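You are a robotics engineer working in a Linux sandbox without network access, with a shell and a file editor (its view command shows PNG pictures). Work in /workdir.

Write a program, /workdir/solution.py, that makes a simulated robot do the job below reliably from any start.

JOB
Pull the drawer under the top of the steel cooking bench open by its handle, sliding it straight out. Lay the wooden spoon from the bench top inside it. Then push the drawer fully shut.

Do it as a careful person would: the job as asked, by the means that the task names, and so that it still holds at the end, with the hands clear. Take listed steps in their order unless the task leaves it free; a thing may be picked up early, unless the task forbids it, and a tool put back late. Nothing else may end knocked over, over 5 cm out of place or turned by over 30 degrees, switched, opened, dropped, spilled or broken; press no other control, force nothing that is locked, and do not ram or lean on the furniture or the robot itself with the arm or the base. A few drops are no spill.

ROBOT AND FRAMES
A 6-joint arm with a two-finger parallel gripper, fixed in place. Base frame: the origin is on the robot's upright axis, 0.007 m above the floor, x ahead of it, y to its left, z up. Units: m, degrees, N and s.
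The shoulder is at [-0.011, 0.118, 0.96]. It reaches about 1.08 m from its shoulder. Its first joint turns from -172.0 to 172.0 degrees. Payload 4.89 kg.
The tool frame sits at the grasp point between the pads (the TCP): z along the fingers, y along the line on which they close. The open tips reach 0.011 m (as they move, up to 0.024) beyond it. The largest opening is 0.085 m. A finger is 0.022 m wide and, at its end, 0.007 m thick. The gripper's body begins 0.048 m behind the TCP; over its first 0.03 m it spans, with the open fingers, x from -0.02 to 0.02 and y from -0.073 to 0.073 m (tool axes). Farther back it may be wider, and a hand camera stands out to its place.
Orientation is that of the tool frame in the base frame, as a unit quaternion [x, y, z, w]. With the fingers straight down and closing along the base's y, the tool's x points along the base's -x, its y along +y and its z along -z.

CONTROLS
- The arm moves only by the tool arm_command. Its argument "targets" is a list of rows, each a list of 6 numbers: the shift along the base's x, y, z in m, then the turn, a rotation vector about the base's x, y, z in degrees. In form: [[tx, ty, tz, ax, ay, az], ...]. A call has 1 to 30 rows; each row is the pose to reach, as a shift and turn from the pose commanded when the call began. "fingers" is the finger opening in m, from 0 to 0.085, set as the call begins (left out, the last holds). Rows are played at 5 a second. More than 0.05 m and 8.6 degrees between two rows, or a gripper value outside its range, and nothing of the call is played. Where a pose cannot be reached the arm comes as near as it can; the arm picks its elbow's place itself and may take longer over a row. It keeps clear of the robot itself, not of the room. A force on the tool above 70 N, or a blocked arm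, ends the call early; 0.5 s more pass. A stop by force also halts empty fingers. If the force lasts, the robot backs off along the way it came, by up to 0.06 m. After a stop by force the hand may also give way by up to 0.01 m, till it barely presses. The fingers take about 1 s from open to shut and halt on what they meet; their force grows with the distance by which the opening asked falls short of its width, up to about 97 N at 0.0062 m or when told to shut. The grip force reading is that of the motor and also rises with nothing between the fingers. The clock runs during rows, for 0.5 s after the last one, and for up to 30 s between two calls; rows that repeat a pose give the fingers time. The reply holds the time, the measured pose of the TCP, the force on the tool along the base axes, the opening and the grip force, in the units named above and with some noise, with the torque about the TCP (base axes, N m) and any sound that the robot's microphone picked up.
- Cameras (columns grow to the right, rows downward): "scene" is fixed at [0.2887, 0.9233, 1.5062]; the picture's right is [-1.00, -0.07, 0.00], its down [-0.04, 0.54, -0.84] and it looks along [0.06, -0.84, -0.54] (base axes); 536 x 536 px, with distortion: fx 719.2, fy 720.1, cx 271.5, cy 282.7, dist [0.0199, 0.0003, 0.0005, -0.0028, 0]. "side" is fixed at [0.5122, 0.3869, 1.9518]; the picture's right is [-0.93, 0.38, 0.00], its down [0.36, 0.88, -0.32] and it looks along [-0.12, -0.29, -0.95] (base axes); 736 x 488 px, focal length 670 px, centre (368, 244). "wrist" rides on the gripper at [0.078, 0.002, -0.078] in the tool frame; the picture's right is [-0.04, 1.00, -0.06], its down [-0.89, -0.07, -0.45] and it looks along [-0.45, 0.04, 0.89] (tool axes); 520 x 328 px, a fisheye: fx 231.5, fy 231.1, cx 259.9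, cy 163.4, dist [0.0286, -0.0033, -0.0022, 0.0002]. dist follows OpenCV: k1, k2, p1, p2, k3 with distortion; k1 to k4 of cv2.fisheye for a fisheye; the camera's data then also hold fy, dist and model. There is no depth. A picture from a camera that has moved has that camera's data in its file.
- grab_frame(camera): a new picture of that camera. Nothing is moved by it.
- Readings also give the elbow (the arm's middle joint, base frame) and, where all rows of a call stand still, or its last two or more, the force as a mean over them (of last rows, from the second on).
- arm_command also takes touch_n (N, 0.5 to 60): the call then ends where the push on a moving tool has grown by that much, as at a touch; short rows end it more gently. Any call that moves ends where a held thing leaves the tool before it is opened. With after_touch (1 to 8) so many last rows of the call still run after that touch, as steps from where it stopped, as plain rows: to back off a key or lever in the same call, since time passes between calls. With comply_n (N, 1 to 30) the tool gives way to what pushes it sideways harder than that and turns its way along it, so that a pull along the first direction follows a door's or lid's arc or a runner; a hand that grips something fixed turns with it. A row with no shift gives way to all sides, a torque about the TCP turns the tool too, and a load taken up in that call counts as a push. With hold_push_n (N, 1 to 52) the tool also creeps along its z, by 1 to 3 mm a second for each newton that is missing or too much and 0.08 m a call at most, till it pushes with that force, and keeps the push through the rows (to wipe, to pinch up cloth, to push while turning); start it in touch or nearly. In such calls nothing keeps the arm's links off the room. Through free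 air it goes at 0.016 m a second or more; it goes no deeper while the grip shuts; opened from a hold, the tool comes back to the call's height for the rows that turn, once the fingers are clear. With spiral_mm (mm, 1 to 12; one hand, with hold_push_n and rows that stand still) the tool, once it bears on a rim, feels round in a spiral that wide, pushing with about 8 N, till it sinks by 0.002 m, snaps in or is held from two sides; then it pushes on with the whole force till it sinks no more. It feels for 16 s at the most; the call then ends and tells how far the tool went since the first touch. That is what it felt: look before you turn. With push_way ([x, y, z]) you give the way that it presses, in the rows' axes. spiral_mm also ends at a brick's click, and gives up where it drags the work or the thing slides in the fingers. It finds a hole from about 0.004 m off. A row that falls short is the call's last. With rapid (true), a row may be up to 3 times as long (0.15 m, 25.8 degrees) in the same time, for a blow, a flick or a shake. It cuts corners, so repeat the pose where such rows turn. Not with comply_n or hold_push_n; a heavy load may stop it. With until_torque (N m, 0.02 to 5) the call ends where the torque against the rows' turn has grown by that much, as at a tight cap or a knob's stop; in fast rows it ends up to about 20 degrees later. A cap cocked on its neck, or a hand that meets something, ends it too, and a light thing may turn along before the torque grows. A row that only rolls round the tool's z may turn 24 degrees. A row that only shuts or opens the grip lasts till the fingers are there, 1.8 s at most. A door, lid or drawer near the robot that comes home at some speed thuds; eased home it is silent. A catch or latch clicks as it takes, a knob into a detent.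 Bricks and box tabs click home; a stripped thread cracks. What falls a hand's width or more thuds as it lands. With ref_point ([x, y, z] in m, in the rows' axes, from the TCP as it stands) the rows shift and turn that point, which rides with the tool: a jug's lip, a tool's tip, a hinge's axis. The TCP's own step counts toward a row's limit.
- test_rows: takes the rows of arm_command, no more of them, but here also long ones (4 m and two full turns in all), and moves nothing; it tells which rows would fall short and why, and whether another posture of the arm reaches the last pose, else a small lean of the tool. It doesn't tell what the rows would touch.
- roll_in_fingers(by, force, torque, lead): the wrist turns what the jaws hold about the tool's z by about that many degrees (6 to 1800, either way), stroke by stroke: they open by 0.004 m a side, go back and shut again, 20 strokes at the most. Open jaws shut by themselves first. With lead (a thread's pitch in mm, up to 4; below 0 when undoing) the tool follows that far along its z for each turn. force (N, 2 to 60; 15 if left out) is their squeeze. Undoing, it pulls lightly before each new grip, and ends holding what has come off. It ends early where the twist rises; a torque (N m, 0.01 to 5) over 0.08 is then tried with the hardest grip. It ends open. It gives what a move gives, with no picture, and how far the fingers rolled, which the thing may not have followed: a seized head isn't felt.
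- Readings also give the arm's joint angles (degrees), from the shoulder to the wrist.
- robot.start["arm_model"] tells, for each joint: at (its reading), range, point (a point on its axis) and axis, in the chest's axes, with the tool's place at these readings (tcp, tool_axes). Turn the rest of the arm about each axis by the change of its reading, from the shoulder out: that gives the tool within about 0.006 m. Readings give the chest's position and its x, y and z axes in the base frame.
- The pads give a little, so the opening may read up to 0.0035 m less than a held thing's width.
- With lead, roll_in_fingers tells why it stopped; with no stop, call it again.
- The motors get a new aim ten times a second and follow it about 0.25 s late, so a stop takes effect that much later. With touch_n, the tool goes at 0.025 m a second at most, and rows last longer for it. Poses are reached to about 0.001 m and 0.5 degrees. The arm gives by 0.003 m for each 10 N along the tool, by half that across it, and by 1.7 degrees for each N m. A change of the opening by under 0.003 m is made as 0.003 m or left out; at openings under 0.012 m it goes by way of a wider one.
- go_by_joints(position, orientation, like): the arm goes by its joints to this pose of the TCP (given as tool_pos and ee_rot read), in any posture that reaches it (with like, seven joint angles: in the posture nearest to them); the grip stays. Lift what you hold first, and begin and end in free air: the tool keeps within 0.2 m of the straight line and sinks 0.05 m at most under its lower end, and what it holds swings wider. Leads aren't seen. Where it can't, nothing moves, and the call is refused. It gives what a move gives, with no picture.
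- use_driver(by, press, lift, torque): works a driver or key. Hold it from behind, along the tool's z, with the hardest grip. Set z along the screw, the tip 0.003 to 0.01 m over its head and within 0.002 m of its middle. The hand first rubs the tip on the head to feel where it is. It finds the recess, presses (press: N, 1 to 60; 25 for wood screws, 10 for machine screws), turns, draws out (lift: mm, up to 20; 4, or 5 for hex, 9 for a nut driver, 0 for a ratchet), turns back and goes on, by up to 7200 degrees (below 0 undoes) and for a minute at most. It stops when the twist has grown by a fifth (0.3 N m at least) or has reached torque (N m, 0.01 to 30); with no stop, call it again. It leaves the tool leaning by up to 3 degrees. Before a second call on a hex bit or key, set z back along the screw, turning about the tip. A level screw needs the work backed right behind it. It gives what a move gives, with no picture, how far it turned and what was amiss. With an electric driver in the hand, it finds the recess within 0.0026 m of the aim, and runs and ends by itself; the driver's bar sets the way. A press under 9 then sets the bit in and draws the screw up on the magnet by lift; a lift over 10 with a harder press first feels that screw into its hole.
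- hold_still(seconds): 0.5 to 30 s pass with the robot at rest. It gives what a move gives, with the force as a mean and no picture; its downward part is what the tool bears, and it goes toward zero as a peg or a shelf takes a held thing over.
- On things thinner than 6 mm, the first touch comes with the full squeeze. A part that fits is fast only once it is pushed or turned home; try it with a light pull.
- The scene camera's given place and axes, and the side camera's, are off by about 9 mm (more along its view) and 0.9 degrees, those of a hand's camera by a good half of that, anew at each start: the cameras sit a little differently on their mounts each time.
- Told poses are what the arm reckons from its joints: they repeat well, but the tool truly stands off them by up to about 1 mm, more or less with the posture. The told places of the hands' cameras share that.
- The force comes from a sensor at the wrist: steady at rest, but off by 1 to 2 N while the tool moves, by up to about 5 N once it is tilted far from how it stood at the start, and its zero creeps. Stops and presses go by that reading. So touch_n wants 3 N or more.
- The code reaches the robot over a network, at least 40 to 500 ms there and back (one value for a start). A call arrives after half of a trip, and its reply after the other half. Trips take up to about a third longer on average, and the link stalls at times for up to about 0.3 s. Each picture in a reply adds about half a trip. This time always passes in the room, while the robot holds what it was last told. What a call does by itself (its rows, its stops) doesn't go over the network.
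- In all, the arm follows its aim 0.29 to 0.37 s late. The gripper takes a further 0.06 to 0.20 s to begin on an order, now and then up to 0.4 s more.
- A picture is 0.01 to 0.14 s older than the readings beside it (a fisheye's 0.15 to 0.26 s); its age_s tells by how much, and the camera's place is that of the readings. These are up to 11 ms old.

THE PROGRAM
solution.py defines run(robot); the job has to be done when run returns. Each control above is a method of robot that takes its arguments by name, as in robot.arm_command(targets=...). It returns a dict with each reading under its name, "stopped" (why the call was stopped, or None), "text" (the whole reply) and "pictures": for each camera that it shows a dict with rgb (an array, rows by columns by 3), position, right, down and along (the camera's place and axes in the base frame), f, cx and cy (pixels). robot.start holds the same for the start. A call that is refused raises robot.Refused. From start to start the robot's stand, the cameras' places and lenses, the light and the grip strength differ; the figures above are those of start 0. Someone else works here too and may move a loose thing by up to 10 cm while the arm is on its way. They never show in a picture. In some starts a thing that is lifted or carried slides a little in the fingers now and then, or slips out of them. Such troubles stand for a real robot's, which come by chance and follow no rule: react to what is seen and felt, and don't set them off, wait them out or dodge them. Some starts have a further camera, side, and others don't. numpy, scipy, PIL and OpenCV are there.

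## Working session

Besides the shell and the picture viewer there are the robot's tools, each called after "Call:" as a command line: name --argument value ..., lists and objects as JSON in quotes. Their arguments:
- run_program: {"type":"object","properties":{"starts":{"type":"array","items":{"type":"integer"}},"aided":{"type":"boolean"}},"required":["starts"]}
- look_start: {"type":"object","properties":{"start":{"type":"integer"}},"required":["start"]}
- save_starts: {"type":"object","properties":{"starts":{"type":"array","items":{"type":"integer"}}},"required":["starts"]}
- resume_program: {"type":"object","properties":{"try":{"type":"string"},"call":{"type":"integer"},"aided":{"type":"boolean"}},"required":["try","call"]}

Start 0 reads:
time_s: 0.0
tool_pos: [0.3445, 0.3286, 1.1544]
ee_rot: [0.0, 1.0, 0.0, 0.0]
contact_force: [0.0, 0.0, 0.0]
wrist_torque: [0.0, 0.0, 0.0]
finger_gap: 0.0851
gripper_force: 0.1
joint angles: [31.2, -10.6, 0.0, 97.9, 87.3, 90.0, 31.2]
elbow: [-0.011, -0.0341, 1.3778]
chest position: [-0.0, 0.0, 0.9601]
chest axes: [[1.0, 0.0, 0.0], [0.0, 1.0, 0.0], [0.0, 0.0, 1.0]]
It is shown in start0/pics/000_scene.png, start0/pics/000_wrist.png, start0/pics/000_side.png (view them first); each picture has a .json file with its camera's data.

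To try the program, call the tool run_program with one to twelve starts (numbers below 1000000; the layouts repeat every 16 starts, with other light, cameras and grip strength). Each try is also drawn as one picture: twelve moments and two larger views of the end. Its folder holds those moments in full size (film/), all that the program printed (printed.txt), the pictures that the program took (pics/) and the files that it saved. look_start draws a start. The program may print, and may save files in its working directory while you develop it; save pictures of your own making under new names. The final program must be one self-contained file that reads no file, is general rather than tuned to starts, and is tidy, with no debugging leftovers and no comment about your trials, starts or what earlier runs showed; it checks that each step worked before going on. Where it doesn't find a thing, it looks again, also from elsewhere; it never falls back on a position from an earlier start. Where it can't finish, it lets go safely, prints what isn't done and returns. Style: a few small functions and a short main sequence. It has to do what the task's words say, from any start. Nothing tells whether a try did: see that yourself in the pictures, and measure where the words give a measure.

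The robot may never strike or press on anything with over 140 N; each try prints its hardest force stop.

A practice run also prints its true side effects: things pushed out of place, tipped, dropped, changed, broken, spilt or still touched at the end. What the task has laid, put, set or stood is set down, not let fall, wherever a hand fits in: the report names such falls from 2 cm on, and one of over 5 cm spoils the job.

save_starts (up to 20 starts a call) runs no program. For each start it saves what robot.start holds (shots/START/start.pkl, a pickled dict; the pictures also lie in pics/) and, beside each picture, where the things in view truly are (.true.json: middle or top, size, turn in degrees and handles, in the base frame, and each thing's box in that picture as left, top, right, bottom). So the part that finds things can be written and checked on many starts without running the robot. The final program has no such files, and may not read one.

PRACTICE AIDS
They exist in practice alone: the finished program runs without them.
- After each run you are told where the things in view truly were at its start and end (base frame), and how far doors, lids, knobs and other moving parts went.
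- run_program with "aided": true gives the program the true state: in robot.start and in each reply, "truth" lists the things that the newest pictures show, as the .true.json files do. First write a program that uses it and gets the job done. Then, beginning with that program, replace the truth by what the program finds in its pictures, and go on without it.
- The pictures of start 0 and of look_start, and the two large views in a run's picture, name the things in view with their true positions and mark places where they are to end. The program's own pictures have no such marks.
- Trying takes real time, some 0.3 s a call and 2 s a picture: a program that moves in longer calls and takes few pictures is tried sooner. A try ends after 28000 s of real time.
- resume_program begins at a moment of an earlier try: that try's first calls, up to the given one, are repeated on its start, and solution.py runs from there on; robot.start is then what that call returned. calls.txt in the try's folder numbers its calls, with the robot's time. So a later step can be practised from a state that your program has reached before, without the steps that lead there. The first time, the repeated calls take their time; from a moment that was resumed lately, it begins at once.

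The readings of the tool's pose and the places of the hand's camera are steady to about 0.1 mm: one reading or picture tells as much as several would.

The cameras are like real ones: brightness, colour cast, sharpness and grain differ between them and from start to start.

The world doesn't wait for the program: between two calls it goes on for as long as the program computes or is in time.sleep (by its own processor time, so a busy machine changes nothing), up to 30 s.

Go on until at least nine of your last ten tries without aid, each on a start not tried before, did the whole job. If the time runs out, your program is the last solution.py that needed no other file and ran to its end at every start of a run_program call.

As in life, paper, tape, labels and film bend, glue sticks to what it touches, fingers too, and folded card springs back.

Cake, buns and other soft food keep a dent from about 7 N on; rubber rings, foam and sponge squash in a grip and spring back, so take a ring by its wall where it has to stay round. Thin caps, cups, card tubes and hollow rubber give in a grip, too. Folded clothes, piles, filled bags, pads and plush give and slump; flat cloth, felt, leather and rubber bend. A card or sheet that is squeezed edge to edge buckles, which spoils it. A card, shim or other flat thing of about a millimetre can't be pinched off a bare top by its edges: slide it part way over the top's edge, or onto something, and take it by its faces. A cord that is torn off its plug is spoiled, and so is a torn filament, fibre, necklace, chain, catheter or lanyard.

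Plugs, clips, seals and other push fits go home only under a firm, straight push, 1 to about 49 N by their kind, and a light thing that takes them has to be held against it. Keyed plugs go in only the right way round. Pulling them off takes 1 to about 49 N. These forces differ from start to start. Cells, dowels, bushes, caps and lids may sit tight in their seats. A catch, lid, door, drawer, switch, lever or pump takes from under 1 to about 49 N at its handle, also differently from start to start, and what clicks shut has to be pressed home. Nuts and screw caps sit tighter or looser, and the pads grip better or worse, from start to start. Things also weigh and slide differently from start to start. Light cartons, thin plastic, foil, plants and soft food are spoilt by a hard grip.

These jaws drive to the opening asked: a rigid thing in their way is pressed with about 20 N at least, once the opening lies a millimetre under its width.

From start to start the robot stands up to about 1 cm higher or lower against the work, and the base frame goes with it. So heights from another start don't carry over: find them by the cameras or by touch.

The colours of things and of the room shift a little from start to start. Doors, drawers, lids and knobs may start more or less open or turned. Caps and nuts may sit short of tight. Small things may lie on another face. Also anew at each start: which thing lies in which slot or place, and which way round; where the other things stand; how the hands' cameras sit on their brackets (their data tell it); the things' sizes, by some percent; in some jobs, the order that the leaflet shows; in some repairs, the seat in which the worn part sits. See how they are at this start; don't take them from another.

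```bash
cd /workdir; ls -laR . | head -50; for f in start0/pics/*.json; do echo $f; cat $f; echo; done; nproc; python3 -c "import cv2, numpy, scipy; print(cv2.__version__, numpy.__version__, scipy.__version__)"
```

```text
.:
total 16
drwxr-xr-x  4 agent agent 4096 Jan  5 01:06 .
drwxr-xr-x 22 root  root  4096 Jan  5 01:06 ..
drwxr-xr-x  2 agent agent 4096 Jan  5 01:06 pics
drwxr-xr-x  3 agent agent 4096 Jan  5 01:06 start0

./pics:
total 8
drwxr-xr-x 2 agent agent 4096 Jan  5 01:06 .
drwxr-xr-x 4 agent agent 4096 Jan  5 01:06 ..

./start0:
total 12
drwxr-xr-x 3 agent agent 4096 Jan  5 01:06 .
drwxr-xr-x 4 agent agent 4096 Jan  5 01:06 ..
drwxr-xr-x 2 agent agent 4096 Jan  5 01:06 pics

./start0/pics:
total 1176
drwxr-xr-x 2 agent agent   4096 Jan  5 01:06 .
drwxr-xr-x 3 agent agent   4096 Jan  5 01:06 ..
-rw-r--r-- 1 agent agent    276 Jan  1  1970 000_scene.json
-rw-r--r-- 1 agent agent 340663 Jan  1  1970 000_scene.png
-rw-r--r-- 1 agent agent    195 Jan  1  1970 000_side.json
-rw-r--r-- 1 agent agent 560931 Jan  1  1970 000_side.png
-rw-r--r-- 1 agent agent    272 Jan  1  1970 000_wrist.json
-rw-r--r-- 1 agent agent 275534 Jan  1  1970 000_wrist.png
start0/pics/000_scene.json
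{"position": [0.2887, 0.9233, 1.5062], "right": [-0.9978, -0.0661, 0.0], "down": [-0.036, 0.5434, -0.8387], "along": [0.0554, -0.8369, -0.5445], "f": 719.2, "cx": 271.5, "cy": 282.7, "fy": 720.1, "dist": [0.0199, 0.0003, 0.0005, -0.0028, 0], "model": "radial", "age_s": 0.129}
start0/pics/000_side.json
{"position": [0.5122, 0.3869, 1.9518], "right": [-0.9254, 0.379, 0.0], "down": [0.3593, 0.8773, -0.3182], "along": [-0.1206, -0.2945, -0.948], "f": 670.4, "cx": 368.0, "cy": 244.0, "age_s": 0.12}
start0/pics/000_wrist.json
{"position": [0.2663, 0.3295, 1.2334], "right": [0.044, 0.997, 0.0643], "down": [0.8918, -0.0682, 0.4473], "along": [0.4503, 0.0376, -0.892], "f": 231.5, "cx": 259.9, "cy": 163.4, "fy": 231.1, "dist": [0.0286, -0.0033, -0.0022, 0.0002], "model": "fisheye", "age_s": 0.222}
2
4.12.0 2.3.5 1.16.1
```

View /workdir/start0/pics/000_scene.png

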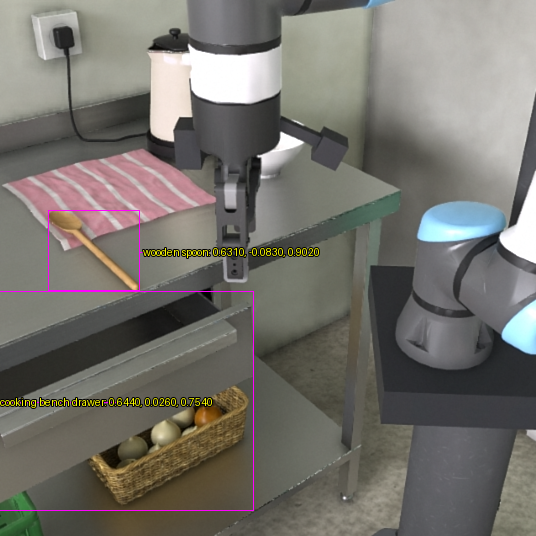

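View /workdir/start0/pics/000_wrist.png

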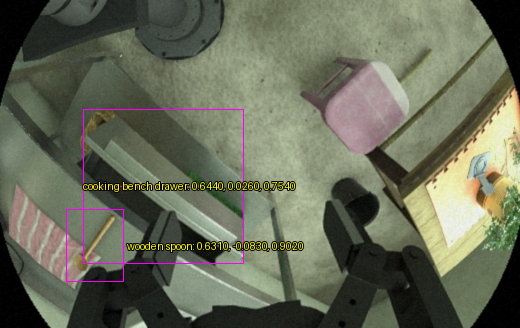

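View /workdir/start0/pics/000_side.png

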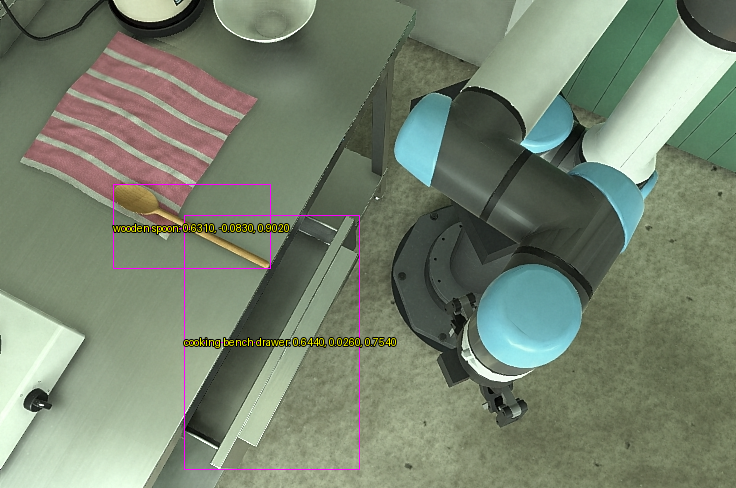

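Call:
save_starts --starts '[0,1,2,3,4,5,6,7,8,9,10,11,12,13,14,15]'

```text
shots/0: start.pkl, pics/000_scene.true.json, pics/000_wrist.true.json, pics/000_side.true.json
shots/1: start.pkl, pics/000_scene.true.json, pics/000_wrist.true.json, pics/000_side.true.json
shots/2: start.pkl, pics/000_scene.true.json, pics/000_wrist.true.json, pics/000_side.true.json
shots/3: start.pkl, pics/000_scene.true.json, pics/000_wrist.true.json, pics/000_side.true.json
shots/4: start.pkl, pics/000_scene.true.json, pics/000_wrist.true.json, pics/000_side.true.json
shots/5: start.pkl, pics/000_scene.true.json, pics/000_wrist.true.json, pics/000_side.true.json
shots/6: start.pkl, pics/000_scene.true.json, pics/000_wrist.true.json, pics/000_side.true.json
shots/7: start.pkl, pics/000_scene.true.json, pics/000_wrist.true.json, pics/000_side.true.json
shots/8: start.pkl, pics/000_scene.true.json, pics/000_wrist.true.json, pics/000_side.true.json
shots/9: start.pkl, pics/000_scene.true.json, pics/000_wrist.true.json, pics/000_side.true.json
shots/10: start.pkl, pics/000_scene.true.json, pics/000_wrist.true.json, pics/000_side.true.json
shots/11: start.pkl, pics/000_scene.true.json, pics/000_wrist.true.json, pics/000_side.true.json
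shots/12: start.pkl, pics/000_scene.true.json, pics/000_wrist.true.json, pics/000_side.true.json
shots/13: start.pkl, pics/000_scene.true.json, pics/000_wrist.true.json, pics/000_side.true.json
shots/14: start.pkl, pics/000_scene.true.json, pics/000_wrist.true.json, pics/000_side.true.json
shots/15: start.pkl, pics/000_scene.true.json, pics/000_wrist.true.json, pics/000_side.true.json
```

```bash
cd /workdir; ls shots/0 shots/0/pics; for c in scene wrist side; do cat shots/0/pics/000_$c.true.json; echo; done; python3 -c "
import pickle
d=pickle.load(open('shots/0/start.pkl','rb'))
for k,v in d.items():
    if k!='pictures': print(k,':',v)
for k,v in d['pictures'].items(): print(k,{a:(b if a!='rgb' else b.shape) for a,b in v.items()})
"
```

```text
shots/0:
pics
start.pkl

shots/0/pics:
000_scene.json
000_scene.png
000_scene.true.json
000_side.json
000_side.png
000_side.true.json
000_wrist.json
000_wrist.png
000_wrist.true.json
{"time_s": 0.0, "things": [{"name": "cooking bench drawer", "centre": [0.644, 0.026, 0.754], "handles": [[0.521, 0.168, 0.827]], "moves": "slides", "axis": [-0.65, 0.76, 0.0], "now": 0.086, "shut_open": [0.0, 0.495], "box": [-13, 291, 253, 510]}, {"name": "wooden spoon", "centre": [0.631, -0.083, 0.902], "size": [0.299, 0.048, 0.016], "yaw": -49.0, "tilt": 3, "foot_top_z": [0.892, 0.912], "handles": [[0.593, -0.037, 0.9]], "box": [48, 210, 139, 290]}]}
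{"time_s": 0.0, "things": [{"name": "cooking bench drawer", "centre": [0.644, 0.026, 0.754], "handles": [[0.521, 0.168, 0.827]], "moves": "slides", "axis": [-0.65, 0.76, 0.0], "now": 0.086, "shut_open": [0.0, 0.495], "box": [83, 109, 243, 263]}, {"name": "wooden spoon", "centre": [0.631, -0.083, 0.902], "size": [0.299, 0.048, 0.016], "yaw": -49.0, "tilt": 3, "foot_top_z": [0.892, 0.912], "handles": [[0.593, -0.037, 0.9]], "box": [66, 209, 123, 281]}]}
{"time_s": 0.0, "things": [{"name": "cooking bench drawer", "centre": [0.644, 0.026, 0.754], "handles": [[0.521, 0.168, 0.827]], "moves": "slides", "axis": [-0.65, 0.76, 0.0], "now": 0.086, "shut_open": [0.0, 0.495], "box": [184, 215, 359, 469]}, {"name": "wooden spoon", "centre": [0.631, -0.083, 0.902], "size": [0.299, 0.048, 0.016], "yaw": -49.0, "tilt": 3, "foot_top_z": [0.892, 0.912], "handles": [[0.593, -0.037, 0.9]], "box": [113, 184, 270, 268]}]}
stopped : None
text : time_s: 0.0
tool_pos: [0.3445, 0.3286, 1.1544]
ee_rot: [0.0, 1.0, 0.0, 0.0]
contact_force: [0.0, 0.0, 0.0]
wrist_torque: [0.0, 0.0, 0.0]
finger_gap: 0.0851
gripper_force: 0.1
joint angles: [31.2, -10.6, 0.0, 97.9, 87.3, 90.0, 31.2]
elbow: [-0.011, -0.0341, 1.3778]
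chest position: [-0.0, 0.0, 0.9601]
chest axes: [[1.0, 0.0, 0.0], [0.0, 1.0, 0.0], [0.0, 0.0, 1.0]]
time_s : 0.0
tool_pos : [0.3445, 0.3286, 1.1544]
ee_rot : [0.0, 1.0, 0.0, 0.0]
contact_force : [0.0, 0.0, 0.0]
wrist_torque : [0.0, 0.0, 0.0]
finger_gap : 0.0851
gripper_force : 0.1
joint angles : [31.2, -10.6, 0.0, 97.9, 87.3, 90.0, 31.2]
elbow : [-0.011, -0.0341, 1.3778]
chest position : [-0.0, 0.0, 0.9601]
chest axes : [[1.0, 0.0, 0.0], [0.0, 1.0, 0.0], [0.0, 0.0, 1.0]]
arm_model : {'at': [31.17, -10.6, 0.0, 97.88, 87.27, 90.02, 31.19], 'range': [[-170.0, 170.0], [-95.0, 112.0], [0.0, 0.0], [2.0, 164.0], [-66.0, 273.0], [-170.0, 170.0], [-175.0, 175.0]], 'point': [[0.06, 0.0, 0.0], [-0.0114, 0.1181, 0.0], [-0.0114, 0.1181, 0.0], [-0.0105, -0.0345, 0.4177], [0.3245, 0.1682, 0.4364], [0.2587, 0.2769, 0.4364], [0.3443, 0.3286, 0.3364]], 'axis': [[0.0, 0.0, 1.0], [-0.5176, 0.8556, 0.0], [0.0, 0.0, 0.0], [-0.5176, 0.8556, 0.0], [0.5176, -0.8556, 0.0], [-0.8556, -0.5176, 0.0], [0.0002, -0.0003, -1.0]], 'slides': [False, False, False, False, False, False, False], 'tcp': [0.3443, 0.3285, 0.1944], 'tool_axes': [[-1.0, 0.0002, -0.0002], [0.0003, 1.0, -0.0003], [0.0002, -0.0003, -1.0]]}
scene {'position': array([0.2887, 0.9233, 1.5062]), 'right': array([-0.9978, -0.0661,  0.    ]), 'down': array([-0.036 ,  0.5434, -0.8387]), 'along': array([ 0.0554, -0.8369, -0.5445]), 'f': 719.2, 'cx': 271.5, 'cy': 282.7, 'fy': 720.1, 'dist': array([ 0.0199,  0.0003,  0.0005, -0.0028,  0.    ]), 'model': 'radial', 'age_s': 0.129, 'rgb': (536, 536, 3)}
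wrist {'position': array([0.2663, 0.3295, 1.2334]), 'right': array([0.044 , 0.997 , 0.0643]), 'down': array([ 0.8918, -0.0682,  0.4473]), 'along': array([ 0.4503,  0.0376, -0.892 ]), 'f': 231.5, 'cx': 259.9, 'cy': 163.4, 'fy': 231.1, 'dist': array([ 0.0286, -0.0033, -0.0022,  0.0002]), 'model': 'fisheye', 'age_s': 0.222, 'rgb': (328, 520, 3)}
side {'position': array([0.5122, 0.3869, 1.9518]), 'right': array([-0.9254,  0.379 ,  0.    ]), 'down': array([ 0.3593,  0.8773, -0.3182]), 'along': array([-0.1206, -0.2945, -0.948 ]), 'f': 670.4, 'cx': 368.0, 'cy': 244.0, 'age_s': 0.12, 'rgb': (488, 736, 3)}
```

```bash
cd /workdir; mkdir -p my; cat > mont.py <<'E'
import pickle,sys,numpy as np,cv2
def mont(ims,cols,size=None):
    h=max(i.shape[0] for i in ims); w=max(i.shape[1] for i in ims)
    rows=(len(ims)+cols-1)//cols
    M=np.zeros((rows*h,cols*w,3),np.uint8)
    for k,i in enumerate(ims):
        M[k//cols*h:k//cols*h+i.shape[0],k%cols*w:k%cols*w+i.shape[1]]=i
    return M
if __name__=='__main__':
  for cam in ['scene','side','wrist']:
    ims=[]
    for s in range(16):
        d=pickle.load(open(f'shots/{s}/start.pkl','rb'))
        if cam not in d['pictures']: print(s,'no',cam); continue
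        p=d['pictures'][cam]
        print(s,cam,p['rgb'].shape,np.round(p['position'],2),np.round(p['along'],2),p['f'],d['tool_pos'] if cam=='wrist' else '')
        im=np.ascontiguousarray(p['rgb'][:,:,::-1]); cv2.putText(im,str(s),(5,25),0,0.9,(0,255,255),2)
        ims.append(im)
    cv2.imwrite(f'my/{cam}_a.png',mont(ims[:8],3 if cam!='side' else 3)); cv2.imwrite(f'my/{cam}_b.png',mont(ims[8:],3))
E
python3 mont.py
```

```text
0 scene (536, 536, 3) [0.29 0.92 1.51] [ 0.06 -0.84 -0.54] 719.2 
1 scene (536, 536, 3) [0.56 0.39 1.67] [-0.03 -0.7  -0.71] 578.9 
2 scene (536, 536, 3) [0.8  0.64 1.8 ] [-0.18 -0.77 -0.62] 716.1 
3 scene (536, 536, 3) [0.94 1.07 1.82] [-0.34 -0.81 -0.48] 745.2 
4 scene (536, 536, 3) [0.87 0.19 1.8 ] [-0.48 -0.39 -0.79] 656.8 
5 scene (536, 536, 3) [0.16 0.83 1.49] [ 0.43 -0.73 -0.53] 679.8 
6 scene (536, 536, 3) [0.05 1.01 1.78] [ 0.42 -0.68 -0.6 ] 730.5 
7 scene (536, 536, 3) [1.49 0.2  1.6 ] [-0.73 -0.42 -0.54] 551.3 
8 scene (536, 536, 3) [-1.08  0.64  2.09] [ 0.78 -0.08 -0.62] 723.3 
9 scene (536, 536, 3) [-0.25  1.2   2.  ] [ 0.49 -0.65 -0.58] 752.7 
10 scene (536, 536, 3) [0.64 0.14 1.55] [-0.5  -0.63 -0.6 ] 627.0 
11 scene (536, 536, 3) [0.88 0.17 1.74] [-0.4  -0.48 -0.78] 655.2 
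12 scene (536, 536, 3) [-0.36  1.72  2.31] [ 0.39 -0.71 -0.59] 730.5 
13 scene (536, 536, 3) [0.04 0.62 1.6 ] [ 0.54 -0.59 -0.6 ] 690.2 
14 scene (536, 536, 3) [0.46 0.43 1.52] [ 0.1  -0.81 -0.57] 659.2 
15 scene (536, 536, 3) [0.99 0.73 1.75] [-0.42 -0.72 -0.56] 752.7 
0 side (488, 736, 3) [0.51 0.39 1.95] [-0.12 -0.29 -0.95] 670.4 
1 side (488, 736, 3) [ 0.48 -0.36  2.04] [ 0.01  0.08 -1.  ] 516.2 
2 side (488, 736, 3) [ 1.06 -0.47  1.93] [-0.47  0.1  -0.88] 670.4 
3 side (488, 736, 3) [ 0.64 -0.55  2.02] [-0.23  0.19 -0.96] 670.4 
4 side (488, 736, 3) [ 0.34 -0.12  2.02] [ 0.07 -0.1  -0.99] 582.5 
5 side (488, 736, 3) [0.86 0.04 2.02] [-0.22  0.05 -0.97] 557.4 
6 side (488, 736, 3) [0.78 0.   2.  ] [-0.14  0.12 -0.98] 499.1 
7 side (488, 736, 3) [0.43 0.06 2.3 ] [ 0.14 -0.24 -0.96] 622.4 
8 side (488, 736, 3) [0.2  0.73 2.05] [ 0.07 -0.28 -0.96] 670.4 
9 side (488, 736, 3) [0.9  0.18 2.01] [-0.29 -0.09 -0.95] 670.4 
10 side (488, 736, 3) [-0.17 -0.74  1.99] [ 0.27  0.24 -0.93] 550.7 
11 side (488, 736, 3) [ 1.07 -0.49  2.26] [-0.4   0.1  -0.91] 670.4 
12 side (488, 736, 3) [0.86 0.04 1.98] [-0.31  0.11 -0.94] 542.7 
13 side (488, 736, 3) [ 0.74 -0.44  2.02] [-0.08  0.44 -0.9 ] 670.4 
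14 side (488, 736, 3) [ 0.51 -0.43  2.  ] [-0.   0.1 -1. ] 497.6 
15 side (488, 736, 3) [ 0.76 -0.36  2.02] [-0.27  0.07 -0.96] 670.4 
0 wrist (328, 520, 3) [0.27 0.33 1.23] [ 0.45  0.04 -0.89] 231.5 [0.3445, 0.3286, 1.1544]
1 wrist (328, 520, 3) [0.43 0.03 1.19] [ 0.5  -0.02 -0.87] 217.3 [0.5096, 0.0235, 1.1074]
2 wrist (328, 520, 3) [ 0.32 -0.46  1.19] [ 0.41 -0.04 -0.91] 220.6 [0.3939, -0.4585, 1.1163]
3 wrist (328, 520, 3) [ 0.25 -0.32  1.17] [ 0.47  0.05 -0.88] 216.2 [0.3299, -0.3235, 1.0891]
4 wrist (328, 520, 3) [ 0.09 -0.45  1.21] [ 0.45  0.02 -0.89] 214.4 [0.1628, -0.4415, 1.1287]
5 wrist (328, 520, 3) [ 0.5  -0.15  1.24] [ 0.39 -0.03 -0.92] 211.1 [0.5807, -0.1518, 1.1548]
6 wrist (328, 520, 3) [0.35 0.12 1.25] [ 0.4   0.02 -0.92] 212.6 [0.4313, 0.1212, 1.1742]
7 wrist (328, 520, 3) [0.47 0.09 1.24] [ 0.44 -0.04 -0.9 ] 213.5 [0.554, 0.0875, 1.156]
8 wrist (328, 520, 3) [0.48 0.28 1.22] [ 0.4  -0.01 -0.91] 240.3 [0.5658, 0.2803, 1.1392]
9 wrist (328, 520, 3) [ 0.43 -0.01  1.28] [ 0.39  0.06 -0.92] 233.3 [0.512, -0.0022, 1.2012]
10 wrist (328, 520, 3) [ 0.02 -0.47  1.21] [ 0.49  0.06 -0.87] 211.1 [0.0995, -0.4728, 1.1328]
11 wrist (328, 520, 3) [ 0.4  -0.29  1.27] [ 0.47 -0.03 -0.88] 225.9 [0.4773, -0.2938, 1.1956]
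12 wrist (328, 520, 3) [0.21 0.41 1.25] [ 0.5   0.01 -0.87] 221.9 [0.2912, 0.4062, 1.172]
13 wrist (328, 520, 3) [ 0.4  -0.3   1.26] [ 0.39 -0.01 -0.92] 225.7 [0.4786, -0.3079, 1.1851]
14 wrist (328, 520, 3) [ 0.34 -0.33  1.21] [ 0.45 -0.06 -0.89] 224.6 [0.4246, -0.3306, 1.1368]
15 wrist (328, 520, 3) [ 0.46 -0.29  1.19] [ 0.41  0.02 -0.91] 230.4 [0.5327, -0.2866, 1.1121]
```

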